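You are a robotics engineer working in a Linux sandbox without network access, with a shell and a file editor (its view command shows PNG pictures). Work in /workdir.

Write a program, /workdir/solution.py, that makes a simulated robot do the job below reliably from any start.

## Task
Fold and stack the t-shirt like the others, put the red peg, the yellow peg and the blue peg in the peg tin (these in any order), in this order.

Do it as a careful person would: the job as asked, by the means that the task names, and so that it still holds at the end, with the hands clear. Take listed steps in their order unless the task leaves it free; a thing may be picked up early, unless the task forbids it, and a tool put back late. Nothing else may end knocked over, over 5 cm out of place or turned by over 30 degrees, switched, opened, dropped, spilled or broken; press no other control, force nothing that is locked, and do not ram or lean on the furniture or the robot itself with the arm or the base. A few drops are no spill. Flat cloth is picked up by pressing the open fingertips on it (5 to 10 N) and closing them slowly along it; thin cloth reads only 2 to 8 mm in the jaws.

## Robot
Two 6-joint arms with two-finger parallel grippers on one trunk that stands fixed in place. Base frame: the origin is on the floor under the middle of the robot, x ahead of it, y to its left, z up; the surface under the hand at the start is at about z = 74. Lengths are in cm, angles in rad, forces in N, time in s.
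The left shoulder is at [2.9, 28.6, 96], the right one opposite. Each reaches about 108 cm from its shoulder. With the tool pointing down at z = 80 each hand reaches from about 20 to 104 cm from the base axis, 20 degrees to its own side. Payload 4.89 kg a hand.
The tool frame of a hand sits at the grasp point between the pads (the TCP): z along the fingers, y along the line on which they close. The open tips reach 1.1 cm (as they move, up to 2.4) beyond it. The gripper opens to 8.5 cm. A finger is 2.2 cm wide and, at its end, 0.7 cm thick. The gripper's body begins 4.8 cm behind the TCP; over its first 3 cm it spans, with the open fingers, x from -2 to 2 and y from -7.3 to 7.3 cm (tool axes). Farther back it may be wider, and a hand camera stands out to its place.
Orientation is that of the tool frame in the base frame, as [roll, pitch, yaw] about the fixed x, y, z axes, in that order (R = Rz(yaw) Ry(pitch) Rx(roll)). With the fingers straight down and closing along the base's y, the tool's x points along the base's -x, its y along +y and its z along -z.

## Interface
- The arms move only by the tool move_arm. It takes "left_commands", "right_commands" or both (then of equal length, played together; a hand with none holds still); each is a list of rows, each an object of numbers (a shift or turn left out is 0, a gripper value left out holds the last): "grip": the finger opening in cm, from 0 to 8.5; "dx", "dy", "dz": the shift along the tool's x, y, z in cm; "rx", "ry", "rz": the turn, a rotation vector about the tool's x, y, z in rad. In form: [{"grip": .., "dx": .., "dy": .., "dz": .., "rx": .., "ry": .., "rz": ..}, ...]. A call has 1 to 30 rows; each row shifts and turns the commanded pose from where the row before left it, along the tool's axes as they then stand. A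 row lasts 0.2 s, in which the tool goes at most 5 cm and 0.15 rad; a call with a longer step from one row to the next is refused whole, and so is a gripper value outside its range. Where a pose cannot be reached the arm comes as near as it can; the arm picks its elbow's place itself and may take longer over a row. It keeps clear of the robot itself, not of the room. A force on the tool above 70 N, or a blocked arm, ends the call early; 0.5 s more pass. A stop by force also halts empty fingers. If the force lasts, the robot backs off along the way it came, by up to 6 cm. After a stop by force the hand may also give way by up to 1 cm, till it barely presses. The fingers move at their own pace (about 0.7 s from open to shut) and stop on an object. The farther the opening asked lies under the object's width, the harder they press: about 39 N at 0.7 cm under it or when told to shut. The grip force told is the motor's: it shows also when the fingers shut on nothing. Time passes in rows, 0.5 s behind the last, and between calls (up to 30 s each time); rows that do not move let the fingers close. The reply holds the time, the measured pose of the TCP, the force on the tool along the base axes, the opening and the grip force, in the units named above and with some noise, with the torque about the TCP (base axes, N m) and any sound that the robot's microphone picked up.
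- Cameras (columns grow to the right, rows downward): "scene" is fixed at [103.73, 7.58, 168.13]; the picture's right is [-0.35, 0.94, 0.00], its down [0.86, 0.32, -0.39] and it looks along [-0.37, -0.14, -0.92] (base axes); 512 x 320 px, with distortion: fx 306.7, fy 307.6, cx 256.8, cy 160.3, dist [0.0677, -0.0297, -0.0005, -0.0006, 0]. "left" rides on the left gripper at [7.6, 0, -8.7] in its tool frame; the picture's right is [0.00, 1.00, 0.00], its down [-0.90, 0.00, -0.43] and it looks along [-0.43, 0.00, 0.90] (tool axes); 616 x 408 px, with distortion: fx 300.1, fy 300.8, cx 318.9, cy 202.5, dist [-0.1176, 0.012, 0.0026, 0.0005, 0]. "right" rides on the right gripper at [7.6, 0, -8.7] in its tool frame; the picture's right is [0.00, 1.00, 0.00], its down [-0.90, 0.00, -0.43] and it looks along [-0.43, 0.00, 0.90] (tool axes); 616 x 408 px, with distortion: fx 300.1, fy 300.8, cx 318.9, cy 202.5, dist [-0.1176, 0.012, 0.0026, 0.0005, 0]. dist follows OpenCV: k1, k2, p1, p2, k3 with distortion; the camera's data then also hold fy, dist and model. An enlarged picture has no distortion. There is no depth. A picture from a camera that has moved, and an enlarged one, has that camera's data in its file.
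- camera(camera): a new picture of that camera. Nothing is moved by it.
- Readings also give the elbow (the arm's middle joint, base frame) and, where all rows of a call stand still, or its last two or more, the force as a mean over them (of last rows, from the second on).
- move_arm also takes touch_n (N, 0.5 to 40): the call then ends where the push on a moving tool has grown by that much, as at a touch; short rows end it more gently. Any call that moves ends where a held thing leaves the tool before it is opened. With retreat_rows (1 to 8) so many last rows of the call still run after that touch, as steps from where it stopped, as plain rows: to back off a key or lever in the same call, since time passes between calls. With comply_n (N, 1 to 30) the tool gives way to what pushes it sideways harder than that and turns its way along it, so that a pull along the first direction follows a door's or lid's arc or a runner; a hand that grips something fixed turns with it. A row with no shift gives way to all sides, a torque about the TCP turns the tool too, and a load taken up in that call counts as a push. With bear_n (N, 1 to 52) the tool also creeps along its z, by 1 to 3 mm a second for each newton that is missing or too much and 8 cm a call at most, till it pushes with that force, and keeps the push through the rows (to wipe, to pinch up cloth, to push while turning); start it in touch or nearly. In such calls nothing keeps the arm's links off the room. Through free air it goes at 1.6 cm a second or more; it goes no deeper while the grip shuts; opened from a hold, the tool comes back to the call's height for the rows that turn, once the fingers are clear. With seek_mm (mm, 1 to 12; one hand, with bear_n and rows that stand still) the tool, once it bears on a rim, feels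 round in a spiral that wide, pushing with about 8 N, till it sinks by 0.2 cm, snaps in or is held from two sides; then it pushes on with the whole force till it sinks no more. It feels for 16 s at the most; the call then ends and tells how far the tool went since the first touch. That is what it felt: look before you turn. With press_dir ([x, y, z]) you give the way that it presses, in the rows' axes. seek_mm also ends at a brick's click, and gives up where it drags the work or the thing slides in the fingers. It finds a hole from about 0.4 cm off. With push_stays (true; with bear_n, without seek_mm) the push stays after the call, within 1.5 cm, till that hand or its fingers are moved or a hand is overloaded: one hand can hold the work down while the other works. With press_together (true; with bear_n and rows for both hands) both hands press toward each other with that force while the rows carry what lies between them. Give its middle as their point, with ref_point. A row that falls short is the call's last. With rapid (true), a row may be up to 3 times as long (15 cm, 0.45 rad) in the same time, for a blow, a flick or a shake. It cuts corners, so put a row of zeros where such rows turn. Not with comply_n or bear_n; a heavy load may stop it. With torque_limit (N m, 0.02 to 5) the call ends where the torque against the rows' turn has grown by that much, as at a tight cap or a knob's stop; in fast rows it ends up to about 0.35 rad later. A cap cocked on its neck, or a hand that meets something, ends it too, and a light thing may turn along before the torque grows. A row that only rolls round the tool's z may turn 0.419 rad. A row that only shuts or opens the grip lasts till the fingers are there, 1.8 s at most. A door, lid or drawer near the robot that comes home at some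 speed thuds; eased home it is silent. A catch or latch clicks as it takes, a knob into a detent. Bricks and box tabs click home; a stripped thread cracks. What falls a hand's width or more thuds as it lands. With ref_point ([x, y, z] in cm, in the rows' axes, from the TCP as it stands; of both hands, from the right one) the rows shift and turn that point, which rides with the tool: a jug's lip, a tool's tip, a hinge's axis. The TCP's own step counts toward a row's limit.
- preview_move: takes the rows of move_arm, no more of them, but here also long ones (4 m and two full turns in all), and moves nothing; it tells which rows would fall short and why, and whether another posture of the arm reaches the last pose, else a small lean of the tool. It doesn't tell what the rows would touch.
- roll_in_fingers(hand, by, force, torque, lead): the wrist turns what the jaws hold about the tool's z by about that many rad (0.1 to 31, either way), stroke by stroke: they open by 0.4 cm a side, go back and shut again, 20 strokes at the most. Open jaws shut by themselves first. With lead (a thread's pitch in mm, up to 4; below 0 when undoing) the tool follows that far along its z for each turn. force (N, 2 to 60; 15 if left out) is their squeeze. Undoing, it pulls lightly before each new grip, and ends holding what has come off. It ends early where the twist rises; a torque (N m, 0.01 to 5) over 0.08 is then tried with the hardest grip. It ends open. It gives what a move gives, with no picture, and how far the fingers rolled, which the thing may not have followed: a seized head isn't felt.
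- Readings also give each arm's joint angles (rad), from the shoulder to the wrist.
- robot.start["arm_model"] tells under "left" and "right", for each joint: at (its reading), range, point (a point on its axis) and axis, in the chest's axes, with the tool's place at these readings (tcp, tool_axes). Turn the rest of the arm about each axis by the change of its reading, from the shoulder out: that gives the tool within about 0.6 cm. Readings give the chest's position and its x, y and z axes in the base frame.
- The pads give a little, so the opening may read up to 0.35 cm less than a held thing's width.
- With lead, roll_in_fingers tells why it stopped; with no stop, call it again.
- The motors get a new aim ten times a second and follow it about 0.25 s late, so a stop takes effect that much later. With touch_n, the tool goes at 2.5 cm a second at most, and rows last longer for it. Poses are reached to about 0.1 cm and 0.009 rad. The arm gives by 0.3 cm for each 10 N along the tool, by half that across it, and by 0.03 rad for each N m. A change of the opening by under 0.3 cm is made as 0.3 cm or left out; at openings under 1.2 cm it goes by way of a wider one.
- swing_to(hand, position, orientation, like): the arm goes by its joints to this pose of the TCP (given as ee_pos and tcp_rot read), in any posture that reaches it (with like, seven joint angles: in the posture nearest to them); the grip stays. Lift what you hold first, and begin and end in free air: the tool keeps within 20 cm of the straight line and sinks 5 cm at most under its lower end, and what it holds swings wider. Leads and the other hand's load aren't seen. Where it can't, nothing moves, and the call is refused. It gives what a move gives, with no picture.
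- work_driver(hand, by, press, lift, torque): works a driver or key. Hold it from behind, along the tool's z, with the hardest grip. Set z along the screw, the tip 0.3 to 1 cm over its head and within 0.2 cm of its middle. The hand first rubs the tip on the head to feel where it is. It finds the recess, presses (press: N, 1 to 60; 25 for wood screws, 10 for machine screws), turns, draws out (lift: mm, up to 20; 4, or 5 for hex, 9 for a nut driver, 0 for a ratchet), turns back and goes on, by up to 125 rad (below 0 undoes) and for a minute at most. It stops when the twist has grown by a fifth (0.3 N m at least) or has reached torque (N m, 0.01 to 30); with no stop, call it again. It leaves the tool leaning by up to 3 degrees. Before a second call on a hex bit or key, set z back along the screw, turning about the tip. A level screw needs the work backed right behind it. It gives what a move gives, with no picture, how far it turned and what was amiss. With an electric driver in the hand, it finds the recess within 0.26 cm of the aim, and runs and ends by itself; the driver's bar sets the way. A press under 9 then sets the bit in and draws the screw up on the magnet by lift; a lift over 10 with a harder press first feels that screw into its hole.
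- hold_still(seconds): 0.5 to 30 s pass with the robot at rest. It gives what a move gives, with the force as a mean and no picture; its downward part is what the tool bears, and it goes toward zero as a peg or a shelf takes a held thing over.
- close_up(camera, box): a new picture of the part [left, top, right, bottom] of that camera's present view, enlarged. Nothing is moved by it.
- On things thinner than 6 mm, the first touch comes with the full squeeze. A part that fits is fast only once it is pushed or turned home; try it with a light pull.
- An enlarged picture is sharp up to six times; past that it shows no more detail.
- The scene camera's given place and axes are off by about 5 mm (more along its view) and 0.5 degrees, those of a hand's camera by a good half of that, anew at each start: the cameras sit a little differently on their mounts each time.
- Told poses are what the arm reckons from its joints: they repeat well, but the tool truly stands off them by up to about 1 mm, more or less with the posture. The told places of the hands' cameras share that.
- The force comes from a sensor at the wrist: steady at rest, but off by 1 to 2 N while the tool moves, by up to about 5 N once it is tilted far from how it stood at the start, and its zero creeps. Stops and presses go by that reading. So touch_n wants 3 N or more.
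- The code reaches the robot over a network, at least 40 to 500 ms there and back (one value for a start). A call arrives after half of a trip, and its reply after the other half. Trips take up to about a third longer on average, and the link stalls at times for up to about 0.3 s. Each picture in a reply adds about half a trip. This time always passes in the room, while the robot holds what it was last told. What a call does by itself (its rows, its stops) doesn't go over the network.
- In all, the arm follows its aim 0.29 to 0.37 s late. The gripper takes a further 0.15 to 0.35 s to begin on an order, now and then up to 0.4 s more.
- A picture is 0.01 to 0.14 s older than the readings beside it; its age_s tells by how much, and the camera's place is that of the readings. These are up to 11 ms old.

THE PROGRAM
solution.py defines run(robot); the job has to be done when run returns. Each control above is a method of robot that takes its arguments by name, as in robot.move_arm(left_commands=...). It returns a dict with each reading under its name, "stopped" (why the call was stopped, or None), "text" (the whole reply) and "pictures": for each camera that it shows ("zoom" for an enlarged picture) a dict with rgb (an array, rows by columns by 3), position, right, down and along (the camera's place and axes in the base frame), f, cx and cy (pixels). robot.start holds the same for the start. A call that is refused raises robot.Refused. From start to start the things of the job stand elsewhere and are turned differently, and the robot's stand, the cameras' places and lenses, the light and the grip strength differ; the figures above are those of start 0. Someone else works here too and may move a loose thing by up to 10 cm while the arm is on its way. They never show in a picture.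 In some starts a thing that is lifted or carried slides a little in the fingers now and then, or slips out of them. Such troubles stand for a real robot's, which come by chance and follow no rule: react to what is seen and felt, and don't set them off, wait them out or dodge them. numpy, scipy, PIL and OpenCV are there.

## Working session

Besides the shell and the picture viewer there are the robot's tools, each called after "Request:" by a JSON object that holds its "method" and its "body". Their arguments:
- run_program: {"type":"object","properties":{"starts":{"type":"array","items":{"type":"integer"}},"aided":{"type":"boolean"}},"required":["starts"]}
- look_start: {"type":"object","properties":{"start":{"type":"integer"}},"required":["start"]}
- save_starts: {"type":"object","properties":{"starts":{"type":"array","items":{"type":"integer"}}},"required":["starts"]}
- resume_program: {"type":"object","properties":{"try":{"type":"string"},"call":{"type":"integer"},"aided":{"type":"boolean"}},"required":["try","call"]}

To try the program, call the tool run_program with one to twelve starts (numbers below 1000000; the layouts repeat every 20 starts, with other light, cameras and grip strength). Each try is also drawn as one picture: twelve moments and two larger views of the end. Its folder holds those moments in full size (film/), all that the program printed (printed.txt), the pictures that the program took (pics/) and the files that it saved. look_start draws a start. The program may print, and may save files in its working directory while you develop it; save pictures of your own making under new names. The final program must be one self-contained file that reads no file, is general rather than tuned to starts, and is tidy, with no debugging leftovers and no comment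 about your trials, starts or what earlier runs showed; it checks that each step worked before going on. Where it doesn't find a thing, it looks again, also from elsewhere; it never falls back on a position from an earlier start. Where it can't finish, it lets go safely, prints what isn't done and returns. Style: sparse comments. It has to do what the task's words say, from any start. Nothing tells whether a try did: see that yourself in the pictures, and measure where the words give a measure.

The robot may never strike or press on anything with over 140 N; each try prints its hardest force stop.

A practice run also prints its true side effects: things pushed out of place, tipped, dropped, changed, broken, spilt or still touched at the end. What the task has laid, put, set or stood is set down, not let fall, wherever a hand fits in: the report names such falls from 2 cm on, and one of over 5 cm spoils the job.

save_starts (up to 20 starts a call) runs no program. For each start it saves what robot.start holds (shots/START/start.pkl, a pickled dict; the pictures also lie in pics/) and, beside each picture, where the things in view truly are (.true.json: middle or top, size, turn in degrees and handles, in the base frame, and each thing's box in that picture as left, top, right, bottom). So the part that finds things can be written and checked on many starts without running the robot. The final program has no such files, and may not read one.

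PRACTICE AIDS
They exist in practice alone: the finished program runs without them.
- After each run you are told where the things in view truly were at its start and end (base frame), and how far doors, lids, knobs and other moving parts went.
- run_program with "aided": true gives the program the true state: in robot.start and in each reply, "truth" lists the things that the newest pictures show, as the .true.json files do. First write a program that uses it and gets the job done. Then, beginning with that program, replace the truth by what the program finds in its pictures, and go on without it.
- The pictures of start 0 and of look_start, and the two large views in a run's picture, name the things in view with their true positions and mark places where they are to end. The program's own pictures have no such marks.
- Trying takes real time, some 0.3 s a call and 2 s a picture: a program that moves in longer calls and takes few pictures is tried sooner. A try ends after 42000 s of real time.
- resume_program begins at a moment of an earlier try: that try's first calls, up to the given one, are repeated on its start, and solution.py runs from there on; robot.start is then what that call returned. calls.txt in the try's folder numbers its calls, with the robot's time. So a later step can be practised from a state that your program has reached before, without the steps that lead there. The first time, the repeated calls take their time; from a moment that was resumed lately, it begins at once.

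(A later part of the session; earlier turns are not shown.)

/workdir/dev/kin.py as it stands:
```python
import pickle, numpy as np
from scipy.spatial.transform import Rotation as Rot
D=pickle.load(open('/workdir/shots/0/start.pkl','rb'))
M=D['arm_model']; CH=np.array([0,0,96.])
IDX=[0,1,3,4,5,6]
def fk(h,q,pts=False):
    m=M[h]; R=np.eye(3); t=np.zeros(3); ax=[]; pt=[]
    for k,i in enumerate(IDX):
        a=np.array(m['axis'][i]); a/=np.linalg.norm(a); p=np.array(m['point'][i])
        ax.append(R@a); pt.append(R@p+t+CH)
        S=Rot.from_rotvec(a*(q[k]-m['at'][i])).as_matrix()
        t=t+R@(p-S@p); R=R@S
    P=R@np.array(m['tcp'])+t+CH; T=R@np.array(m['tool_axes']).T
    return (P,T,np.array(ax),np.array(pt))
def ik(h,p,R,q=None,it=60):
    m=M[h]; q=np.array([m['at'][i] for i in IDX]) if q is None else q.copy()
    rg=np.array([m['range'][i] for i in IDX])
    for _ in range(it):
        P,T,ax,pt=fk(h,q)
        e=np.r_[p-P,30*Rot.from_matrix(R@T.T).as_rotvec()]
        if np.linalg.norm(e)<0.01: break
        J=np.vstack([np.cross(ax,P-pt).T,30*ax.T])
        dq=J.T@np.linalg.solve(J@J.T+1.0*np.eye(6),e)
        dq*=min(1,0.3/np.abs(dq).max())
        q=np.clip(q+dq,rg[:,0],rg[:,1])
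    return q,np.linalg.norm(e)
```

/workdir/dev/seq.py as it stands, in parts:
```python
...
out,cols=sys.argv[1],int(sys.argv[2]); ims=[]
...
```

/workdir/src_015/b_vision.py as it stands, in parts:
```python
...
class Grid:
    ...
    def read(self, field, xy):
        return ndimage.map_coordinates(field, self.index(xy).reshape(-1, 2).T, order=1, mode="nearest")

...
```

```bash
cd /workdir; sed -n 1,420p src/d_cloth.py
```

```text
X, Y = np.array([1.0, 0.0]), np.array([0.0, 1.0])
PRESS = 7.0
TIP_GAP, TIP_INSET, HEM_GAP = 3.5, 1.8, 3.0
P = dict(bite=2.8, thin=0.42)


class Slipped(Exception):
    pass


class Untidy(Exception):
    pass


class Laundry(Workplace):
    """The work on the t-shirt."""

    def __init__(self, robot):
        super().__init__(robot)
        self.lays_left = 36

    def see_shirt(self, at=None):
        at = np.array([self.far - 22, self.middle]) if at is None else at
        views = []
        for _ in range(3):
            self.travel({h: leaning(h, at + (-5.0, 16.0 * SIDE[h]), 125, 0.0) for h in HANDS})
            views += [self.arms.look(h) for h in HANDS]
            cloth = Cloth.find(Grid(at, np.array([42, 50]), 0.25), views)
            if cloth is None:
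                at = self.search("the t-shirt", lambda v: Cloth.find(self.whole(), v)).centre
                views = []
            elif len(cloth.unseen) > 30:
                at = at + 12 * unit(cloth.unseen.mean(0) - at)
            else:
                break
        if cloth is None:
            raise GiveUp("the t-shirt cannot be made out")
        note("cloth", round(cloth.area), round(cloth.print_area, 1), cloth.centre, cloth=cloth)
        return cloth

    def holding(self):
        return [h for h in HANDS if 0.06 < self.arms.gap(h) < 2.2]

    def carry(self, *legs):
        if not self.arms.move(*legs):
            raise Slipped

    def pinch(self, spots, gap, turn=0.0, follow=0.0, top=TABLE, tilts=None):
        """Pinches the cloth at a place for each hand, closing along the way given with it.
        With follow, the finger on that way's side stays where it is, so the cloth isn't pulled."""
        down = {h: level(h, xy, top + 0.7 - shortfall(gap), closing(h, way, turn), 0.6, (tilts or {}).get(h, 0.0))
                for h, (xy, way) in spots.items()}
        if any(p is None for p in down.values()):
            raise GiveUp("the t-shirt is out of reach")
        note("pinch", down)
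        self.travel({h: raised(p, 7) for h, p in down.items()}, gap, [{**down, "step": 3.5}])
        shut = {h: shifted(p, follow * gap / 2 * spots[h][1]) for h, p in down.items()}
        self.arms.move({**down, "rows": 4}, {**shut, "grip": 0.0}, {**shut, "rows": 2 if follow else 1}, bear_n=PRESS)
        for h in spots:
            self.arms.bearing(h, PRESS)
        if any(h not in self.holding() for h in spots):
            self.release(spots)
            raise Slipped

    def release(self, hands, opening=3.6):
        here = {h: self.arms.aim[h] for h in hands}
        clear = {h: backed(p, 4) for h, p in here.items()}
        self.arms.move({**here, "grip": opening}, clear,
                       {h: leaning(h, p[:2], p[2] + 9, p[3], 0.5 * p[4:]) for h, p in clear.items()})

    def trail(self, hand, length):
        """Lifts the shirt by what the hand holds and lays it out across the site; gives its two ends."""
        start = np.array([self.far - 9, self.middle + 23 * SIDE[hand]])
        end = np.array([self.far - 28, self.middle - 21 * SIDE[hand]])
        p = self.arms.aim[hand]
        yaw = closing(hand, perp(end - start))
        path = [leaning(hand, start + t * (end - start), TABLE + z, yaw)
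                for t, z in ((0, length), (0.42, length - 15), (0.86, 4), (1, 1.2))]
        self.carry({hand: leaning(hand, p[:2], TABLE + 0.7 * length, p[3]), "step": 6}, {hand: path[0], "step": 6},
                   {hand: path[0], "rows": 2})
        self.carry(*({hand: p, "step": 5.5} for p in path[1:]))
        self.release([hand])
        return start, end

    def trail_by_tip(self, hand, tip, inset, length):
        xy, way = tip
        self.pinch({hand: (xy - inset * way, perp(way))}, TIP_GAP)
        return self.trail(hand, length)

    def lay(self, left, right, gap, path, stretch=False):
        """Lifts the shirt by two places and draws it down along a path of (x, height) for the hands."""
        across = unit(left - right)
        turn = wrap(math.pi / 2 - angle(across))
        self.pinch({"left": (left, perp(across)), "right": (right, perp(across))}, gap, turn)
        span = dist(*(self.arms.aim[h][:2] for h in HANDS))
        yaws = {h: self.arms.aim[h][3] + turn for h in HANDS}
        yaws = {h: y + wrap(math.pi - 2 * y) / 2 for h, y in yaws.items()}

        def both(point, span, step):
            x, height = point
            return {**{h: leaning(h, (x, self.middle + SIDE[h] * span / 2), TABLE + height, yaws[h]) for h in HANDS},
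                    "step": step}

        up = {h: leaning(h, p[:2], TABLE + 0.55 * path[0][1], p[3]) for h, p in self.arms.aim.items()}
        self.carry({**up, "step": 6}, both(path[0], span, 6), {**both(path[0], span, 4.5), "rows": 2})
        if stretch and span < 45:
            free = self.arms.move(both(path[0], 47, 0.5), touch_n=3.5)
            if len(self.holding()) < 2:
                raise Slipped
            span = max(dist(*(self.arms.aim[h][:2] for h in HANDS)) - (0 if free else 1.5), span)
            note("span", span, free)
        self.carry(*(both(point, span, 4.2) for point in path[0 if stretch else 1:]))
        return [np.array([path[-1][0], self.middle + SIDE[h] * span / 2]) for h in HANDS]

    def lay_by_tips(self, a, b, inset):
        a, b = sorted((tip - inset * way for tip, way in (a, b)), key=lambda xy: -xy[1])
        path = [(self.far - back, height) for back, height in ((-1, 35), (31, 5), (35, 1.2))]
        ends = self.lay(a, b, TIP_GAP, path, stretch=True)
        self.release(HANDS)
        return ends

    def lay_by_hem(self, hem):
        """Draws the shirt in over the table's edge, so that it ends smooth with its collar near."""
        a, b, up = hem
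        spots = [corner + 1.5 * unit(other - corner) + (0.8 + HEM_GAP / 2) * up for corner, other in ((a, b), (b, a))]
        path = [(self.far - 1.5 - back, height) for back, height in ((38, 44), (47, 42), (46, 31), (6, 4), (0, 1.0))]
        self.lay(*sorted(spots, key=lambda xy: -xy[1]), HEM_GAP, path)
        # The jaws open on the table, so that the far finger strokes the pinched pleat out.
        low = {h: raised(self.arms.aim[h], -0.6) for h in HANDS}
        wide = {h: shifted(p, HEM_GAP / 2 * X) for h, p in low.items()}
        self.arms.move({**low, "rows": 3}, {**wide, "grip": HEM_GAP + 0.3}, wide, bear_n=4)
        for h in HANDS:
            self.arms.bearing(h, 4)
        self.arms.move({h: raised(self.arms.aim[h], 12) for h in HANDS})

    def put_down(self):
        """Lets go of what the hands hold, low over the table and away from its edge and the pile."""
        held, aim = self.holding(), self.arms.aim
        note("put down", held)
        if any(aim[h][2] > TABLE + 8 for h in held):
            spots = {h: (self.far - 18, self.middle + (9 if len(held) == 1 else 9 * SIDE[h])) for h in held}
            self.arms.move({h: leaning(h, spots[h], max(aim[h][2], TABLE + 25), aim[h][3]) if h in held else self.rest(h)
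                            for h in HANDS})
            self.arms.move({h: leaning(h, spots[h], TABLE + 2, aim[h][3]) for h in held})
        shut = [h for h in HANDS if self.arms.gap(h) < 2.2]
        if shut:
            self.release(shut)

    def recover(self):
        """After a slip: lays out what one hand still holds and gives its ends, or else just lets go."""
        held = self.holding()
        if len(held) == 1 and self.arms.aim[held[0]][2] > TABLE + 8:
            self.arms.move({OTHER[held[0]]: self.rest(OTHER[held[0]]), "step": 9})
            try:
                return self.trail(held[0], 52)
            except Slipped:
                pass
        self.put_down()
        return None

    def spread(self, at):
        """Works the shirt out until it lies smooth on its face, collar near; gives its frame and outline.
        Hung twice by a far tip, it shows a sleeve and the opposite hem corner; laid by these and then by the
        sleeves, it shows its hem. It comes out on its other face if a sleeve is taken to the other side."""
        stage, ends, leeway, inset = 0, None, 0, TIP_INSET
        while self.lays_left > 0:
            self.lays_left -= 1
            cloth, at, self.heap = self.see_shirt(at), None, None
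            hem = cloth.hem()
            try:
                if hem and abs(unit(hem[0] - hem[1])[1]) > 0.35:
                    shirt, misfit, sleeve = cloth.fit_shirt(hem)
                    note("fit", shirt, misfit, sleeve)
                    placed = dist(shirt.centre, (self.far, self.middle)) < 5 and shirt.axis[0] < -0.97
                    if placed and (cloth.print_area > 3 or misfit < 3 and P.pop("flip", 0)):
                        stage, ends = 2, self.trail_by_tip("right", cloth.farthest(shirt.at(8, -15)), inset, 52)
                    elif placed and misfit < min(1.9 + 0.3 * leeway, 2.6) and sleeve > 25 - 15 * leeway:
                        return shirt, cloth
                    else:
                        self.lay_by_hem(hem)
                        stage, ends, leeway = 0, None, leeway + (placed and misfit < 3)
                elif stage < 2:
                    tip = cloth.farthest(ends[1] if stage else cloth.centre)
                    hand = self.handiest(tip[0], (self.far - 9, self.middle - 23))
                    stage, ends = stage + 1, self.trail_by_tip(hand, tip, inset, 52 if stage else 46)
                elif stage == 2:
                    first = cloth.extreme(ends[1] - ends[0], ends[1])
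                    stage, ends = 3, self.lay_by_tips(first, cloth.farthest(first[0]), inset)
                else:
                    tip = cloth.extreme(X)
                    end = max((cloth.extreme(SIDE[h] * Y, xy, 6) for h, xy in zip(HANDS, ends)),
                              key=lambda e: dist(e[0], tip[0]))
                    stage, ends = (stage + 1) % 7, self.lay_by_tips(tip, end, inset)
                inset = TIP_INSET
            except Slipped:
                ends = self.recover()
                stage, inset = 2 if ends else 0, min(inset + 0.7, 4.5)
        raise GiveUp("the t-shirt cannot be spread out")

    def fold_over(self, edges, way, gap, inset, top, tilts):
        """Takes places on an edge, each given with a point of its fold line, over that line along way."""
        try:
            self.pinch({h: (xy + (inset + gap / 2) * way, way) for h, (xy, _) in edges.items()}, gap, follow=1.0, tilts=tilts)
        except Slipped:
            return
        legs = []
        for t, rise in ((0.2, 0.36), (0.5, 0.66), (1.0, 0.86), (1.5, 0.62), (1.8, 0.3), (2.0, 0.0)):
            leg = {"step": 3.0}
            for h, (_, line) in edges.items():
                p = self.arms.aim[h]
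                radius = max((line - p[:2]) @ way, 1.5)
                z = TABLE + rise * radius + (0.4 + 0.3 * t) * top + 1.1 * abs(math.sin(p[4:] @ heading(p[3])))
                leg[h] = leaning(h, p[:2] + t * radius * way, z, p[3], p[4:] - 0.4 * t * way)
            legs.append(leg)
        back = {h: raised(self.arms.aim[h], 0.8) for h in edges}
        if not self.arms.move(*legs):
            self.arms.move(min(back, legs[-1], key=lambda leg: sum(dist(leg[h][:2], self.arms.aim[h][:2]) for h in edges)))
        self.release(edges, 2.4)

    def flap(self, shirt, cloth, side):
        """By hand, the hem corner and the sleeve tip that lie beyond this side's fold line, with that line."""
        half, out = self.size[1] / 2 - 0.35, side * perp(shirt.axis)
        along, across = shirt.local(cloth.edge).T
        own = "left" if out[1] > 0 else "right"
        edges = {}
        corner, sleeve = (cloth.tip(side * across - 5 * np.maximum(np.abs(along - u) - within, 0))[0]
                          for u, within in ((1.8, 1.0), (30, 11)))
        if side * shirt.local(corner)[1] > half + 1.2:
            edges[own] = shirt.at(1.8, shirt.local(corner)[1]), shirt.at(0, (half - 1.5) * side)
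        if side * shirt.local(sleeve)[1] > half + 2.2:
            edges[OTHER[own]] = sleeve - 0.8 * out, shirt.at(0, half * side)
        return edges, -out, {OTHER[own]: 0.15}

    def fold_sides(self, shirt, cloth):
        for attempt in range(6):
            flaps = [f for f in (self.flap(shirt, cloth, side) for side in (1, -1)) if f[0]]
            if not flaps:
                break
            edges, way, tilts = flaps[0]
            self.fold_over(edges, way, 3.2, -0.6 if attempt < 2 else 0.0, 1.2, tilts)
            cloth = self.see_shirt()
            local = shirt.local(cloth.points)
            rows = [local[np.abs(local[:, 0] - u) < 0.5, 1] for u in range(2, 38, 3)]
            note("folded side", local.min(0), local.max(0), np.array([r.max(initial=0) for r in rows]), np.array([r.min(initial=0) for r in rows]))
        strip = cloth.box(shirt.axis)
        note("strip", strip)
        note("peek", strip.centre, 28)
        if abs(strip.width - self.size[1]) > 2.6 or strip.length < 38:
            raise Untidy
        return strip, cloth

    def fold_up(self, strip, cloth):
        """Folds the hem up to the shoulders."""
        crease, bundle = strip.length / 2 - self.size[0] + 0.5, strip
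        along, across = strip.local(cloth.points).T
        hem = across[along < 4.5 - strip.length / 2]
        lanes = {"left": min(hem.min() + 1.4, -6.0), "right": max(hem.max() - 1.4, 6.0)}
        for _ in range(3):
            along, across = strip.local(cloth.points).T
            ends = {h: np.percentile([along[np.abs(across - t * lane) < 0.3].min(initial=crease)
                                      for t in np.linspace(0, 1, 9)], 65) for h, lane in lanes.items()}
            edges = {h: (strip.at(end, lanes[h]), strip.at(crease)) for h, end in ends.items() if end < crease - 5}
            if not edges:
                break
            self.fold_over(edges, strip.axis, 4.0, -1.1, 2.2, {h: 0.1 for h in HANDS})
            cloth = self.see_shirt()
            bundle = cloth.box(strip.axis)
        note("bundle", bundle, cloth.bulge(bundle))
        note("peek", bundle.centre, 20)
        if np.abs(self.size - (bundle.length, bundle.width)).max() > 2.8:
            raise Untidy
        return bundle

    def take_crease(self, bundle, turn):
        """Pinches the corners of the crease, deep enough for its inner layers; tells how deep."""
        span = min(bundle.width, self.size[1]) - 3.6
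        bite = P["bite"] + np.clip(bundle.length - self.size[0] + 0.7, 0, 1.5)
        for attempt in range(4):
            gap = bite + 1.7
            spots = {h: (bundle.at(bite - gap / 2 - bundle.length / 2, -SIDE[h] * span / 2), bundle.axis) for h in HANDS}
            try:
                self.pinch(spots, gap, turn, 1.0)
            except Slipped:
                bundle = self.see_shirt().box(bundle.axis)
                continue
            note("crease", bite, *(self.arms.gap(h) for h in HANDS))
            if attempt or min(self.arms.gap(h) for h in HANDS) > P["thin"]:
                return bite
            self.release(HANDS, 2.6)
            bite += 1.0
        raise Slipped

    def stack(self, bundle):
        """Lifts the bundle by its crease and lays it on the pile, collar first and face up."""
        turn = wrap(angle(self.pile.axis) - angle(-bundle.axis))
        bite = self.take_crease(bundle, turn)
        base, length = dict(self.arms.aim), max(bundle.length, self.size[0] - 0.5)
        span, hang = dist(*(p[:2] for p in base.values())) + 0.5, length - bite + 2.8
        path = [{h: leaning(h, self.pile.at(bite - 1.2 - length / 2 + along, SIDE[h] * span / 2), self.pile.top + height,
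                            base[h][3] + turn, lean * self.pile.axis) for h in HANDS}
                for along, height, lean in ((hang + 1.5, hang + 2, 0.0), (hang + 0.5, hang - 2, 0.0),
                                            (6, 5.5, 0.56), (0, 2.3, 0.8))]
        self.carry({**{h: raised(p, 4) for h, p in base.items()}, "step": 2.5},
                   {**{h: pose(p[:2] + 0.6 * hang * bundle.axis, path[0][h][2], p[3]) for h, p in base.items()}, "step": 4},
                   {**path[0], "step": 3.5}, {**path[0], "rows": 3})
        note("peek")
        self.carry(*({**p, "step": 3} for p in path[1:]))
        self.release(HANDS, 2.6)

    def untidiness(self):
        """The worst fault of the shirt on the pile, as a share of what still counts as neat."""
        view = self.peer("right", self.pile.centre, 34)
        cloth = Cloth.find(Grid(self.pile.centre, 28, 0.2), [view], self.pile.top + 1)
        if cloth is None or cloth.print_area < 12:
            return np.inf
        box, local = cloth.box(self.pile.axis), self.pile.local(cloth.points)
        edges = np.abs([local.max(0) - self.size / 2, local.min(0) + self.size / 2])
        note("stacked", local.min(0), local.max(0), box, cloth.bulge(box), cloth.area / box.length / box.width, cloth.print_area, box.local(cloth.print.mean(0)), cloth=cloth)
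        note("peek", self.pile.centre, 22)
        return max(edges.max() / 2.5, np.abs(self.size - (box.length, box.width)).max() / 2.5, cloth.bulge(box) / 1.5,
                   abs(box.local(cloth.print.mean(0))[1]) / 2.2) + P.pop("redo", 0)

    def free_pile(self):
        """Takes the shirt off and away from the pile, and draws the pile back to its place."""
        for attempt in range(5):
            cloth = self.see_shirt((self.pile.centre + (self.far - 22, self.middle)) / 2)
            beside = self.pile.distance(cloth.points)
            if beside.min() > 2.5:
                self.see_pile()
                self.draw_pile(self.pile_home)
                return
            over = (self.size / 2 - np.abs(self.pile.local(cloth.points))).min(1)
            i = np.argmax(np.minimum(np.minimum(cloth.inside(cloth.points), 3 + attempt), np.maximum(over, beside) - 1.5)
                          - 0.01 * cloth.points[:, 0])
            try:
                self.pinch({"right": (cloth.points[i], X)}, 5.0, top=self.pile.top + 0.5 if over[i] > 0 else TABLE)
                p = self.arms.aim["right"]
                self.carry({"right": leaning("right", p[:2], TABLE + 46, p[3])})
            except Slipped:
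                pass
            self.put_down()
        raise GiveUp("the t-shirt cannot be taken off the pile")

    def do_shirt(self):
        self.clear_site()
        at = self.heap.centre
        for attempt, allowed in enumerate((0.85, 0.97, 1.0)):
            try:
                bundle = self.fold_up(*self.fold_sides(*self.spread(at)))
                self.dock_pile(bundle)
                self.stack(bundle)
                fault = self.untidiness()
                note("untidiness", fault)
                last = attempt == 2 or self.lays_left < 8
                if fault < (1.0 if last else allowed):
                    return
                if last:
                    break
            except (Slipped, Untidy):
                note("failed")
                self.put_down()
            if self.pile_home:
                self.free_pile()
            at = None
        raise GiveUp("the t-shirt is not folded and stacked neatly")


def run(robot):
    job = Laundry(robot)
    try:
        job.survey()
        steps = [[job.do_shirt, job.return_pile], [job.fill_tin]]
    except (GiveUp, robot.Refused) as reason:
        print("Nothing is done:", reason)
        steps = []
    for step in itertools.chain(*steps):
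        try:
            step()
        except (GiveUp, robot.Refused) as reason:
            print("Not done:", reason)
            job.put_down()
    job.travel({})
```

```bash
cd /workdir; sed -n 420,900p src/d_cloth.py
```

```text
(no output)
```

```bash
cd /workdir; ls runs | tail -40; cat dev/summ.py; cat dev/seq.py; cat dev/mock.py
```

```text
007_start3
007_start5
007_start6
008_start0
008_start1
008_start18
008_start2
008_start8
008_start9
009_start9
010_start18
011_start8
012_start8
013_start1
013_start2
013_start3
013_start6
013_start8
013_start9
014_start10
014_start12
014_start14
014_start4
014_start5
014_start7
015_start0
015_start11
015_start13
015_start15
015_start17
015_start19
016_start1
016_start13
016_start15
016_start16
016_start2
016_start3
016_start6
016_start8
016_start9
import re,glob,sys
for d in sorted(glob.glob(f'/workdir/runs/{sys.argv[1]}_start*')):
    L=open(d+'/log.txt').read().splitlines(); print('==',d.split('/')[-1],'real',sum(int(x) for l in L for x in re.findall(r' r=(\d+)',l)))
    line=''
    for l in L:
        l=l.replace(' top 74.0','').replace(' 0.0x0.0','')
        if l.startswith('cloth'): w=l.split(); line+=f' {w[-1][3:]}:{w[1]}'+('*' if float(w[2])>3 else '')
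        elif l.startswith('fit'): line+=' (fit %s)'%' '.join(l.split()[-2:])
        elif l.startswith('put down'): line+=' PUT'+l[8:]
        elif 'STOP' in l and 'as much as was asked' not in l: line+=' STOP'+l.split()[0]
        elif l.startswith(('strip','bundle','crease','stacked','untid','failed','FAULT','Traceback','draw to')):
            if line: print('  ',line)
            line=''; print('  ',l[:130])
    print('  ',line)
# seq.py out cols run:lo-hi ... : maps with the pinch spots that followed
import sys,re,glob,cv2,numpy as np
out,cols=sys.argv[1],int(sys.argv[2]); ims=[]
for a in sys.argv[3:]:
    d,_,sel=a.partition(':'); lo,hi=map(int,sel.split('-')); L=open(f'/workdir/runs/{d}/log.txt').read().splitlines()
    sv=[l for l in L if l.startswith('survey')][0].split(); far=min(float(sv[1])+43,90); mid=float(sv[3])
    for i,l in enumerate(L):
        if l.startswith('cloth') and lo<=int(l[-2:])<=hi:
            im=cv2.imread(f'/workdir/runs/{d}/map{l[-2:]}.png'); im=im[:,im.shape[1]//2:].copy()
            cx,cy=map(float,re.search(r'\[(.*)\]',l).group(1).split())
            m=((im[...,0]==255)&(im[...,1]==0)&(im[...,2]==255)); g=((im[...,1]>1.25*im[...,2])&(im[...,1]>1.2*im[...,0])&(im[...,1]>25)).astype(np.uint8)
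            at=np.array([far-22,mid])
            r=np.argwhere(m).mean(0); guess=np.array([cx,cy])+(r-[168,200])/4
            if np.linalg.norm(guess-at)>5: at=guess
            f=im.astype(float); G=f[...,1]; k=g>0; f[k]=np.clip(((G[k]/np.median(G[k])-1)*1.6+1)[:,None]*[90,160,90],0,255); sun=(im[...,2]>1.8*im[...,0].astype(int)+15)&(im[...,1]>150); f[sun]=(0,220,255); im=f.astype(np.uint8)
            for n in L[i+1:i+6]:
                if n.startswith('pinch'):
                    for h,x,y in re.findall(r'(left|right):\[(\S+) (\S+)',n): cv2.circle(im,(int(200-4*(float(y)-at[1])),int(168-4*(float(x)-at[0]))),5,(255,0,0) if h=='left' else (0,0,255),2)
                    break
            im=np.ascontiguousarray(im[60:300,70:330]); cv2.putText(im,d.split('start')[1]+':'+l[-2:],(2,12),0,.45,(0,0,255),1); ims.append(im)
    while len(ims)%cols: ims.append(np.zeros_like(ims[0]))
cv2.imwrite(out,np.vstack([np.hstack(ims[i:i+cols]) for i in range(0,len(ims),cols)]))
import sys,pickle,json,copy,os,math,numpy as np,cv2
sys.path.insert(0,'/workdir/dev')
from kin import ik,fk,IDX
from scipy.spatial.transform import Rotation as Rot
X0=[38,39.5,38.5,49.5,39,43.5,39,39.5,39.5,39.5,34.5,40,49,39,38.5,44.5,39.5,39.5,49.5,44.5]
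YL=[34,49,50,43,45,40.5,45,55.5,55.5,35,28.5,34,35,48,34.5,35,54.5,35,44.5,39]
PILE={0:(70,-59),1:(85.7,-49),2:(84.6,-39),3:(95.5,-50),6:(66.5,-40.5),9:(76,-65),10:(73,-61),11:(66,-54),12:(81.5,-62),13:(74,-48),14:(74,-53),16:(74,-30)}
PILE.update({5:(86,-48),8:(77.5,-38.2),18:(93,-51)}); PA={0:6,1:-20,2:27,3:14,5:28,6:-9,8:35,9:3,10:6,11:6,13:-10,14:-18,16:4,18:-24}
H=np.array([(0,0),(0,15),(22.8,15),(21.2,18),(29.2,24.1),(36.7,13.9),(40,6),(41,5.2),(39.3,2.5),(39,0)]); SH=np.vstack([H,H[::-1]*[1,-1]])
def R2(a): return np.array([[math.cos(a),-math.sin(a)],[math.sin(a),math.cos(a)]])
def rect(l,w): return np.array([[l,w],[l,-w],[-l,-w],[-l,w]])/2
class Refused(Exception): pass
def segd(a,b,c,d):
    t=np.linspace(0,1,12)[:,None]; return np.linalg.norm((a+(b-a)*t)[:,None]-(c+(d-c)*t)[None],axis=2).min()
class Mock:
    Refused=Refused
    def __init__(s,n):
        s.k=n; s.start=pickle.load(open(f'/workdir/shots/{n}/start.pkl','rb'))
        T={t['name']:t for t in json.load(open(f'/workdir/shots/{n}/pics/000_scene.true.json'))['things']}
        s.obj={c:[np.array(T[c+' peg']['centre'][:2]),math.radians(T[c+' peg']['yaw'])] for c in('red','yellow','blue')}
        s.obj['tin']=[np.array(T['tin']['top'][:2]),math.radians(T['tin']['yaw'])]
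        c=np.array(T['green t-shirt']['centre'][:2]); s.cloth=np.array([[1.4,12.8],[-10.7,1.8],[-5,-8.5],[8.8,-4.8],[7,6]])+c; s.sun=None; s.cz=76
        s.pile=np.array(PILE.get(n,(c[0],c[1]-28))); s.pa=math.radians(PA.get(n,0)); s.stage=0; s.redo=False; s.held={}; s.awake=0
        s.p={h:np.array(s.start[h+'_ee_pos']) for h in('left','right')}
        s.R={h:Rot.from_euler('xyz',s.start[h+'_tcp_rot']).as_matrix() for h in s.p}
        s.q={h:ik(h,s.p[h],s.R[h])[0] for h in s.p}; s.g={h:8.5 for h in s.p}; s.t=0; s.n=0
    def rep(s):
        s.n+=1
        d={'clock':s.t,'stopped':None,'text':''}
        for h in s.p:
            d[h+'_ee_pos']=list(s.p[h]); d[h+'_tcp_rot']=list(Rot.from_matrix(s.R[h]).as_euler('xyz')); d[h+'_finger_gap']=s.g[h]; d[h+'_ft_force']=[0,0,0]
        return d
    def tip(s,h): return (s.p[h]+2.4*s.R[h][:,2])[:2]
    def yaw(s,h): return math.atan2(s.R[h][1,1],s.R[h][0,1])
    def grip(s,h,g):
        if g>0:
            s.g[h]=g
            if s.held.pop(h,(0,))[0]=='cloth' and not s.held: s.next(h)
            return
        s.g[h]=0
        for k,(c,a) in sorted(s.obj.items(),key=lambda o:np.linalg.norm(o[1][0]-s.tip(h))):
            if np.linalg.norm(c-s.tip(h))<(7 if k=='tin' else 1.2): s.held[h]=(k,R2(-s.yaw(h))@(c-s.tip(h)),a-s.yaw(h)); s.g[h]=2.0 if k!='tin' else .1; return
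        if cv2.pointPolygonTest(s.cloth.astype(np.float32),tuple(map(float,s.tip(h))),True)>-.5: s.held[h]=('cloth',); s.g[h]=.55
        else: print('missed',h,s.tip(h))
    def next(s,h):
        s.redo=s.redo or s.stage==11; s.flipped=getattr(s,'flipped',False) or s.stage==5; s.stage={5:2,11:0}.get(s.stage,s.stage+1); s.cz=74.4; L,Rr=s.tip('left'),s.tip('right'); m=(L+Rr)/2; s.sun=None
        def put(P,o,a): return np.array(P)@R2(a).T+o
        if s.stage==0: s.cloth=np.array([[1.4,12.8],[-10.7,1.8],[-5,-8.5],[8.8,-4.8],[7,6]])+s.tip(h)
        elif s.stage<3: s.cloth=put([[2,0],[-10,5],[-28,8],[-45,0],[-30,-7],[-10,-4]],s.tip(h),2.0 if h=='right' else -2.0); s.awake=s.awake or s.t-10
        elif s.stage==3: s.cloth=put([[-1,24],[-1,-24],[14,-14],[28,2],[25,10],[16,11]],m,0)
        elif s.stage==4: s.cloth=put([[-1,23],[-1,-23],[7,-19],[6,-15],[28,-15],[28,15],[6,15],[7,19]],m,0)
        elif s.stage==5 and (s.k%2==0 or s.flipped): s.stage=7; s.o=m+[2,0]; s.cloth=put(SH,s.o,math.pi)
        elif s.stage==5: s.cloth=put(SH,m+[2,0],math.pi); s.sun=m+[-26,0]
        elif s.stage==6: s.cloth=put(np.c_[np.minimum(SH[:,0],27),SH[:,1]],m+[0,-2],math.pi/2)
        elif s.stage==7: s.o=m+[2,0]; s.cloth=put(SH,s.o,math.pi)
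        elif s.stage==8: s.cloth=put(np.c_[SH[:,0],np.minimum(SH[:,1],9)],s.o,math.pi)
        elif s.stage==9: s.cloth=put(np.c_[SH[:,0],SH[:,1].clip(-9,9)],s.o,math.pi)
        elif s.stage==10: s.cloth=put(np.c_[SH[:,0].clip(19.3,99),SH[:,1].clip(-9,9)],s.o,math.pi)
        else: s.cloth=rect(21.8,18 if s.k%3 or s.redo else 22)@R2(s.pa).T+s.pile; s.cz=79.5; s.awake=s.t-s.awake; s.sun=s.pile
    def move_arm(s,**k):
        m=3 if k.get('rapid') else 1; assert not(m==3 and 'bear_n' in k)
        rows={h:k.get(h+'_commands') for h in s.p if k.get(h+'_commands')}; n=len(next(iter(rows.values()))); assert n<=30 and all(len(r)==n for r in rows.values())
        worst={h:(0,0) for h in rows}; near=99; t0=s.tip('right')
        for i in range(n):
            for h in rows:
                r=rows[h][i]
                d=np.array([r.get(a,0) for a in('dx','dy','dz')]); w=np.array([r.get(a,0) for a in('rx','ry','rz')])
                assert np.linalg.norm(d)<=5*m and np.linalg.norm(w)<=.15*m,(d,w)
                s.p[h]=s.p[h]+s.R[h]@d; s.R[h]=s.R[h]@Rot.from_rotvec(w).as_matrix()
                q,e=ik(h,s.p[h],s.R[h],s.q[h]); worst[h]=np.maximum(worst[h],(e,np.abs(q-s.q[h]).max())); s.q[h]=q
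                o=s.held.get(h)
                if s.stage==11 and h=='right' and s.p[h][2]<76.5 and s.g[h]>8:
                    l=R2(-s.pa)@(s.tip(h)-s.pile); d=np.array([12.3,10.3])-np.abs(l)
                    if d.min()>0: j=np.argmin(d); v=R2(s.pa)[:,j]*-np.sign(l[j])*d[j]; s.pile=s.pile+v; s.cloth=s.cloth+v; s.sun=s.pile
                if o and o[0]!='cloth': s.obj[o[0]]=[s.tip(h)+R2(s.yaw(h))@o[1],o[2]+s.yaw(h)]
            for h in rows:
                if 'grip' in rows[h][i]: s.grip(h,rows[h][i]['grip'])
            A,B=[np.vstack([fk(h,s.q[h])[3][2:],s.p[h]-8*s.R[h][:,2]]) for h in s.p]
            near=min(near,min(segd(A[a],A[a+1],B[b],B[b+1]) for a in range(4) for b in range(4)))
        for h in rows:
            if worst[h][0]>.2 or worst[h][1]>.6 or abs(np.sin(s.q[h][4]))<.3 or s.q[h][2]>2.5: print('call',s.n+1,'stage',s.stage,h,'err %.1f dq %.2f'%tuple(worst[h]),s.p[h],np.round(s.q[h],2))
        if near<13.5: print('call',s.n+1,'stage',s.stage,'arms %.0f apart'%near)
        s.t+=.2*n+.9
        if k.get('bear_n')==9: s.pile=s.pile+s.tip('right')-t0
        d=s.rep()
        if k.get('touch_n')==4 and s.g['right']==0: s.p['right'][2]=80.6; d=s.rep(); d['stopped']='touch'
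        return d
    def close_up(s,camera,box): s.rep(); return {}
    def hold_still(s,seconds): return s.rep()
    def camera(s,camera):
        s.t+=.3; s.rep(); d={}; p=dict(s.start['pictures'][camera])
        if camera!='scene':
            R=s.R[camera]; p['position']=s.p[camera]+R@[7.6,0,-8.7]; p['right']=R@[0,1,0]; p['down']=R@[-.903,0,-.43]; p['along']=R@[-.43,0,.903]; p['dist']=[0]*5
            im=np.full_like(p['rgb'],(70,50,30))
            def poly(P,z,col):
                q=(np.c_[P,np.full(len(P),z)]-p['position'])@np.array([p['right'],p['down'],p['along']]).T
                q[:,2]=np.maximum(q[:,2],3); cv2.fillPoly(im,[np.round(16*(q[:,:2]/q[:,2:]*p['f']+[p['cx'],p['cy']])).astype(np.int32)],col,cv2.LINE_AA,4)
            for i in range(8):
                for j in range(12): poly(rect(10.2,10.2)+[X0[s.k]+5+10*i,YL[s.k]-5-10*j],74,(205,200,195))
            poly(np.array([[-10.7,8.7],[8.5,8.7],[10.7,4],[10.7,-4],[8.5,-8.7],[-10.7,-8.7]])@R2(s.pa).T+s.pile,78,(40,70,160))
            for c in np.random.RandomState(0).uniform(-7,7,(40,2)): poly(rect(.6,.6)+.8*c+s.pile,78.2,(25,45,110))
            c,a=s.obj['tin']; poly(rect(13,11)@R2(a).T+c,78.5,(215,210,200)); poly(rect(12.2,10.2)@R2(a).T+c,78.5,(150,138,110))
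            for k,col in(('red',(170,20,20)),('yellow',(210,175,30)),('blue',(20,60,170))): poly(rect(8,2.1)@R2(s.obj[k][1]).T+s.obj[k][0],75,col)
            poly(s.cloth,s.cz,(40,120,55))
            if s.sun is not None: poly(rect(4.5,4.5)+s.sun,s.cz,(220,200,50))
            p['rgb']=im
        d['pictures']={camera:p}; return d
if __name__=='__main__':
    os.makedirs('/tmp/mock',exist_ok=True); os.chdir('/tmp/mock'); sys.path.insert(0,'/workdir'); import solution
    for n in sys.argv[1:]:
        open('log.txt','w'); m=Mock(int(n)); m.P=getattr(solution,'P',{}); P0=dict(m.P); p0=m.pile; getattr(solution,'_VARIANTS',{}).clear(); solution.run(m); m.P.clear(); m.P.update(P0); print('start',n,'t %.0f cloth %.0f stage %d'%(m.t,m.awake,m.stage),'pile',m.pile-p0,*[l.strip()[:34] for l in open('log.txt') if l.startswith(('park','dock'))])
```

```bash
cd /workdir; for d in runs/014* runs/015* runs/016*; do [ -f $d/log.txt ] || continue; echo "== $d"; grep -E "^(strip|bundle|stacked|untidiness|crease)" $d/log.txt | cut -c1-170; done
```

```text
== runs/014_start10
strip Box(59.5,-0.9 180deg 43.5x18.2 top 74.0)
bundle Box(46.7,-1.2 166deg 25.1x18.6 top 74.0) 0.33
stacked [-11.4  -8.8] [12.6  9.9] Box(68.2,-25.3 6deg 24.0x18.7 top 74.0) 0.21 0.92 35.44 [0.2 0.4] map10
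== runs/014_start12
strip Box(71.0,-0.6 180deg 42.5x18.2 top 74.0)
bundle Box(60.1,-0.7 178deg 22.0x18.7 top 74.0) 0.21
stacked [-11.4 -10. ] [11.6  9.4] Box(66.6,-27.3 0deg 23.0x19.4 top 74.0) 0.20 0.93 40.20 [-1.8  0.8] map10
== runs/014_start14
strip Box(63.1,-1.0 180deg 42.8x16.5 top 74.0)
bundle Box(52.0,-1.0 180deg 22.0x16.5 top 74.0) 0.25
stacked [-12.   -9.3] [10.8  9.3] Box(65.5,-28.2 -19deg 22.6x18.5 top 74.0) 0.36 0.92 34.88 [-2.3  0.7] map10
== runs/014_start4
strip Box(63.6,-0.9 177deg 43.2x17.8 top 74.0)
bundle Box(52.6,-0.3 175deg 22.4x18.1 top 74.0) 0.18
stacked [-11.3 -10.1] [11.9  9.4] Box(66.4,-24.6 1deg 22.9x19.0 top 74.0) 0.37 0.95 37.72 [-0.9  0.1] map10
== runs/014_start5
strip Box(68.7,-2.3 178deg 42.1x17.6 top 74.0)
bundle Box(58.0,-1.8 180deg 21.5x18.0 top 74.0) 0.38
stacked [-10.9  -9.5] [11.5  9. ] Box(72.8,-24.3 24deg 22.2x18.6 top 74.0) 0.46 0.92 35.04 [-1.3  0.2] map10
== runs/014_start7
strip Box(62.9,2.7 178deg 43.1x17.4 top 74.0)
bundle Box(52.1,3.0 177deg 22.7x17.3 top 74.0) 0.23
stacked [-12.2 -11. ] [11.9  8.9] Box(77.2,-18.9 25deg 23.1x19.6 top 74.0) 0.43 0.91 37.48 [-1.8  0.8] map10
== runs/015_start0
strip Box(65.7,-1.5 -177deg 40.3x18.7 top 74.0)
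bundle Box(56.0,-1.9 -178deg 23.1x19.1 top 74.0) 0.30
stacked [-11.9 -10.4] [11.8 10.9] Box(67.8,-26.3 6deg 23.7x21.4 top 74.0) 0.40 0.92 35.12 [-0.8  0.8] map14
strip Box(62.5,-0.9 -180deg 43.0x17.8 top 74.0)
bundle Box(51.5,-0.6 -180deg 22.0x18.2 top 74.0) 0.50
stacked [-11.5 -11. ] [11.7  9.6] Box(68.2,-26.2 -2deg 23.1x19.7 top 74.0) 0.45 0.92 35.04 [-2.5  0.2] map24
== runs/015_start11
strip Box(63.4,-0.9 180deg 43.8x17.2 top 74.0)
bundle Box(52.4,-1.0 177deg 24.1x17.5 top 74.0) 0.24
stacked [-11.5 -11.4] [12.7 10. ] Box(63.1,-28.4 8deg 24.1x21.3 top 74.0) 1.52 0.88 37.92 [-0.5  2.3] map10
== runs/015_start13
strip Box(64.1,-1.1 180deg 39.2x16.8 top 74.0)
bundle Box(55.0,-1.5 180deg 21.5x17.0 top 74.0) 0.50
== runs/015_start15
strip Box(67.6,-1.4 -180deg 43.2x18.2 top 74.0)
bundle Box(56.5,-1.2 -176deg 22.3x18.6 top 74.0) 0.33
strip Box(67.4,0.4 177deg 41.8x18.1 top 74.0)
bundle Box(57.3,1.0 178deg 22.5x18.3 top 74.0) 0.36
stacked [-12.9 -10.5] [11.1  9.6] Box(66.9,-25.7 16deg 23.8x19.6 top 74.0) 0.28 0.92 36.36 [-1.6  0.3] map21
== runs/015_start17
strip Box(64.2,-3.1 -177deg 41.9x17.3 top 74.0)
bundle Box(54.3,-2.7 -179deg 21.9x19.4 top 74.0) 2.12
stacked [-11.  -10.5] [11.3  8.7] Box(68.4,-26.4 -0deg 21.6x19.2 top 74.0) 0.80 0.92 36.20 [-1.9  0.4] map13
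== runs/015_start19
strip Box(70.9,-2.6 -180deg 41.8x19.2 top 74.0)
bundle Box(61.5,-2.6 -180deg 23.5x19.8 top 74.0) 0.50
stacked [-11.7 -12.8] [13.4 11.9] Box(67.7,-29.1 7deg 25.2x24.6 top 74.0) 0.96 0.84 37.20 [-2.   2.7] map16
strip Box(69.0,0.1 180deg 42.0x18.2 top 74.0)
bundle Box(58.8,0.1 180deg 22.0x18.8 top 74.0) 0.62
== runs/016_start1
strip Box(64.1,-0.9 -180deg 42.8x18.2 top 74.0)
bundle Box(53.2,-0.8 -180deg 23.5x18.5 top 74.0) 0.50
crease 4.14 0.76 0.76
stacked [-11.8  -9.6] [12.3 10.6] Box(65.1,-29.2 -14deg 23.1x20.4 top 74.0) 0.65 0.92 31.16 [-0.8  0.7] map10
untidiness 1.58
strip Box(63.4,-1.4 -179deg 44.0x17.9 top 74.0)
bundle Box(52.0,-1.6 -180deg 22.5x17.8 top 74.0) 0.00
crease 3.14 0.61 0.63
stacked [-11.1 -10.5] [11.8 10.2] Box(65.5,-29.4 -21deg 22.9x20.7 top 74.0) 0.47 0.91 32.32 [-1.6  0.5] map22
untidiness 0.70
== runs/016_start13
strip Box(62.9,-1.6 -176deg 41.6x17.3 top 74.0)
bundle Box(52.0,-2.6 -177deg 22.1x17.1 top 74.0) 0.23
crease 2.85 0.60 0.72
== runs/016_start15
strip Box(67.8,0.2 177deg 42.4x17.4 top 74.0)
bundle Box(57.1,0.8 177deg 22.4x17.6 top 74.0) 0.29
crease 2.80 0.67 0.61
strip Box(67.6,-0.8 -180deg 43.2x18.5 top 74.0)
bundle Box(56.5,-0.8 -180deg 22.5x18.5 top 74.0) 0.00
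crease 2.81 0.55 0.72
stacked [-12.6 -10.5] [11.7 10. ] Box(65.9,-32.1 27deg 24.3x20.5 top 74.0) 0.63 0.91 36.92 [-2.3  1.2] map25
untidiness 0.53
== runs/016_start16
strip Box(64.5,3.9 -174deg 42.1x18.9 top 74.0)
bundle Box(54.1,2.8 -173deg 22.3x19.1 top 74.0) 1.47
crease 4.12 0.68 0.68
stacked [-10.9  -9.7] [11.1 10. ] Box(67.4,-21.1 4deg 22.1x19.7 top 74.0) 1.41 0.86 31.04 [-2.2  1. ] map11
untidiness 0.94
strip Box(64.4,6.1 -179deg 44.0x16.3 top 74.0)
bundle Box(52.7,6.1 -176deg 22.1x16.7 top 74.0) 0.23
crease 3.87 0.81 0.81
== runs/016_start2
strip Box(62.9,-0.2 179deg 40.5x18.8 top 74.0)
bundle Box(53.1,0.2 177deg 22.2x19.5 top 74.0) 0.37
crease 3.20 0.64 0.60
crease 4.20 0.68 0.56
stacked [-10.4 -10.1] [11.9 10.5] Box(76.6,-19.6 26deg 22.2x20.6 top 74.0) 0.45 0.90 34.88 [-2.4  0.5] map15
untidiness 0.71
== runs/016_start3
strip Box(71.4,0.2 176deg 42.5x19.4 top 74.0)
bundle Box(60.8,1.0 176deg 22.1x19.4 top 74.0) 0.45
crease 2.80 0.43 0.65
== runs/016_start6
strip Box(63.4,-1.2 178deg 42.4x17.7 top 74.0)
bundle Box(52.7,-0.7 179deg 21.7x17.8 top 74.0) 0.13
crease 2.80 0.56 0.53
crease 3.80 0.53 0.53
stacked [-10.   -9.9] [12.1  9.7] Box(70.4,-25.6 -13deg 21.7x18.9 top 74.0) 0.35 0.90 33.48 [-2.3  0.7] map10
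untidiness 0.52
== runs/016_start8
strip Box(63.5,0.6 179deg 42.2x18.0 top 74.0)
bundle Box(53.1,0.8 180deg 22.2x18.0 top 74.0) 0.25
crease 3.83 0.73 0.73
stacked [-10.9  -9.6] [11.5  9.9] Box(70.6,-28.4 35deg 22.4x19.5 top 74.0) 0.32 0.92 34.04 [-2.   0.4] map10
untidiness 0.21
== runs/016_start9
```

```bash
cd /workdir; cat > dev/rope.py <<'E'
import re,glob,numpy as np
for d in sorted(glob.glob('runs/01[3456]_start*')):
    L=open(d+'/log.txt').read().splitlines(); out=''
    for l in L:
        if l.startswith('cloth'): w=l.split(); out+=f' |{w[1]}'+('*' if float(w[2])>3 else '')
        elif l.startswith('pinch'):
            P=np.array([[float(x),float(y)] for h,x,y in re.findall(r'(left|right):\[(\S+) (\S+)',l)])
            out+=(' T'+l[7] if len(P)==1 else ' L%.0f'%np.linalg.norm(P[0]-P[1]))
        elif l.startswith('span'): out+='>%.0f'%float(l.split()[1])
        elif l.startswith('fit'): out+=' fit'
        elif l.startswith('folded side') and not out.endswith('\n      '): out+=' F'
        elif l.startswith(('untid','failed')): out+='\n      '
    print(d[5:],re.sub(r'fit L\d+ \|\d+ F.*','fit DONE',out))
E
python3 dev/rope.py; python3 dev/seq.py v/a.png 5 016_start6:1-5
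```

```text
013_start1  |296 Tr |555 Tr |452 L46 |913 L42>47 |1062 fit L27 |1377 fit DONE
013_start2  |294 Tr |478 Tr |581 L47 |865 L41>44 |1076 fit L26 |1215* fit L35 |941* F L35 |670* F L15
013_start3  |285 Tr |560 Tr |579 L46 |847 L41>47 |1052 fit L27 |1358 fit L24 |1320 fit DONE
013_start6  |296 Tr |530 Tr |553 L46 |894 L42>45 |1076 fit L27 |1294* fit L35 |984* F L35 |714* F L15
013_start8  |292 Tr |523 Tr |608 L45>47 |911 L41>44 |1069 fit L26 |1350 fit L23 |1254 fit L24 |1228 Tr |615 Tr |499 L32>39 |580 L26>29 |934* fit L25 |764 fit L23
013_start9  |288 Tr |524 Tr |503 L45 |853 L40>44 |1031 fit L26 |1099* fit L35 |895* F L35 |694* F L15
014_start10  |300 Tr |483 Tr |550 L46 |841 L39>41 |1077 fit L28 |1358 fit DONE
014_start12  |303 Tr |506 Tr |481 L44>47 |859 L37>40 |1094 fit L28 |1331 fit DONE
014_start14  |295 Tr |516 Tr |587 L46 |873 L42>45 |1057 fit L28 |1296 fit DONE
014_start4  |297 Tr |518 Tr |521 L46 |828 L42>47 |1059 fit L28 |1344 fit DONE
014_start5  |286 Tr |506 Tr |490 L46 |855 L42>45 |1011 fit L28 |1275 fit DONE
014_start7  |300 Tr |528 Tr |538 L44>47 |920 L41>45 |1104 fit L28 |1357 fit DONE
015_start0  |294 Tr |465 Tr |509 L34>41 |622 L33>40 |1115 L43>47 |881 L39>43 |1073 fit L28 |1375* fit L27 |881 L28 |1250 fit DONE
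015_start11  |290 Tr |537 Tr |487 L45>47 |882 L38>42 |1100 fit L27 |1362 fit DONE
015_start13  |275 Tr |476 Tr |539 L42>47 |799 L35>38 |926 fit L27 |1203 fit L26 |1160 fit DONE
      
015_start15  |304 Tr |514 Tr |572 L46 |851 L42>47 |1072 fit L28 |1364 fit DONE
       |424* Tr |443* Tr |423* Tr |395* Tr |450 L35>42 |861* L37>42 |971 fit L28 |1307 fit DONE
015_start17  |297 Tr |547 Tr |631 L45 |843 L41>47 |1050 fit L28 |1295 fit L27 |1262 fit DONE
015_start19  |300 Tr |447 Tr |559 L46 |849 L42>45 |1041 fit L27 |454 L39>47 |805 L38>41 |1041 fit L27 |1315* fit L26 |852 L27 |1242 fit DONE
016_start1  |297 Tr |518 Tr |540 L46 |874 L42>47 |1077 fit L28 |1400 fit DONE
       |425* Tr |280 |271 Tr |425 Tr |416 L36>43 |947* L41>44 |1055 fit L27 |1360 fit DONE
      
016_start13  |274 Tr |471 Tr |468 L44>47 |886 L41>44 |1069 fit L27 |1308 fit DONE
       |218 |214 Tr |414* Tr |380 L26>30 |675 L27>37 |835 L36>40 |1081 L42>47 |838 L40>44 |1050 fit L27 |1264* fit Tr |592 L35>45 |530 L29
016_start15  |305 Tr |593 Tr |516 L45 |862 L39>43 |1099 fit L28 |1411 fit DONE
       |239 Tr |254 Tr |281 |278 Tr |386 Tr |468 L35>47 |953 L38>43 |1084 fit L27 |1400* fit Tr |603* L38>44 |1046 fit L29 |1340 fit DONE
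      
016_start16  |289 Tr |498 Tr |532 L46 |896 L42>45 |1072 fit L28 |1321 fit L28 |1277 fit DONE
       |350* Tr |267 |255 Tl |315* Tr |481* L41>47 |749 L35>38 |1059 L42>47 |917* L42>47 |1049 fit L27 |1347 fit DONE
016_start2  |293 Tr |497 Tr |568 L37>47 |492 L30>35 |1150 L37>47 |951 L42>47 |1029 fit L27 |1311* fit Tr |503 fit L28 |974* fit L28 |1261 fit DONE
      
016_start3  |286 Tr |470 Tr |461 L35>43 |534 L34>39 |1078 L43>47 |888 L42>47 |1036 fit L28 |1315* fit Tr |601* L39>47 |626 L34>38 |633 L42>47 |644 L36>47 |935 fit L27 |1276 fit Tr |446 L43>47 |840 L42>47 |1034 fit L28 |1381* fit Tr |572* L36>44 |1029 fit L28 |1339 fit DONE
016_start6  |295 Tr |498 Tr |553 L46 |878 L42>45 |1064 fit L27 |1374 fit DONE
      
016_start8  |293 Tr |507 Tr |528 L46 |852 L41>44 |1048 fit L28 |1337 fit DONE
      
016_start9  |287 Tr |521 Tr |454 L33>40 |701 L35>38 |1062* L42>47 |806 L33>36 |1083* L40>45 |792 Tr |607* Tr |524* L42>47 |758* L32>33 |584 L43>47 |851* L40>45 |1024 fit L26 |1285 fit Tr |512 L36>42 |479 L34>36 |664 L26>29 |987* L34>39 |737 L37>42
```

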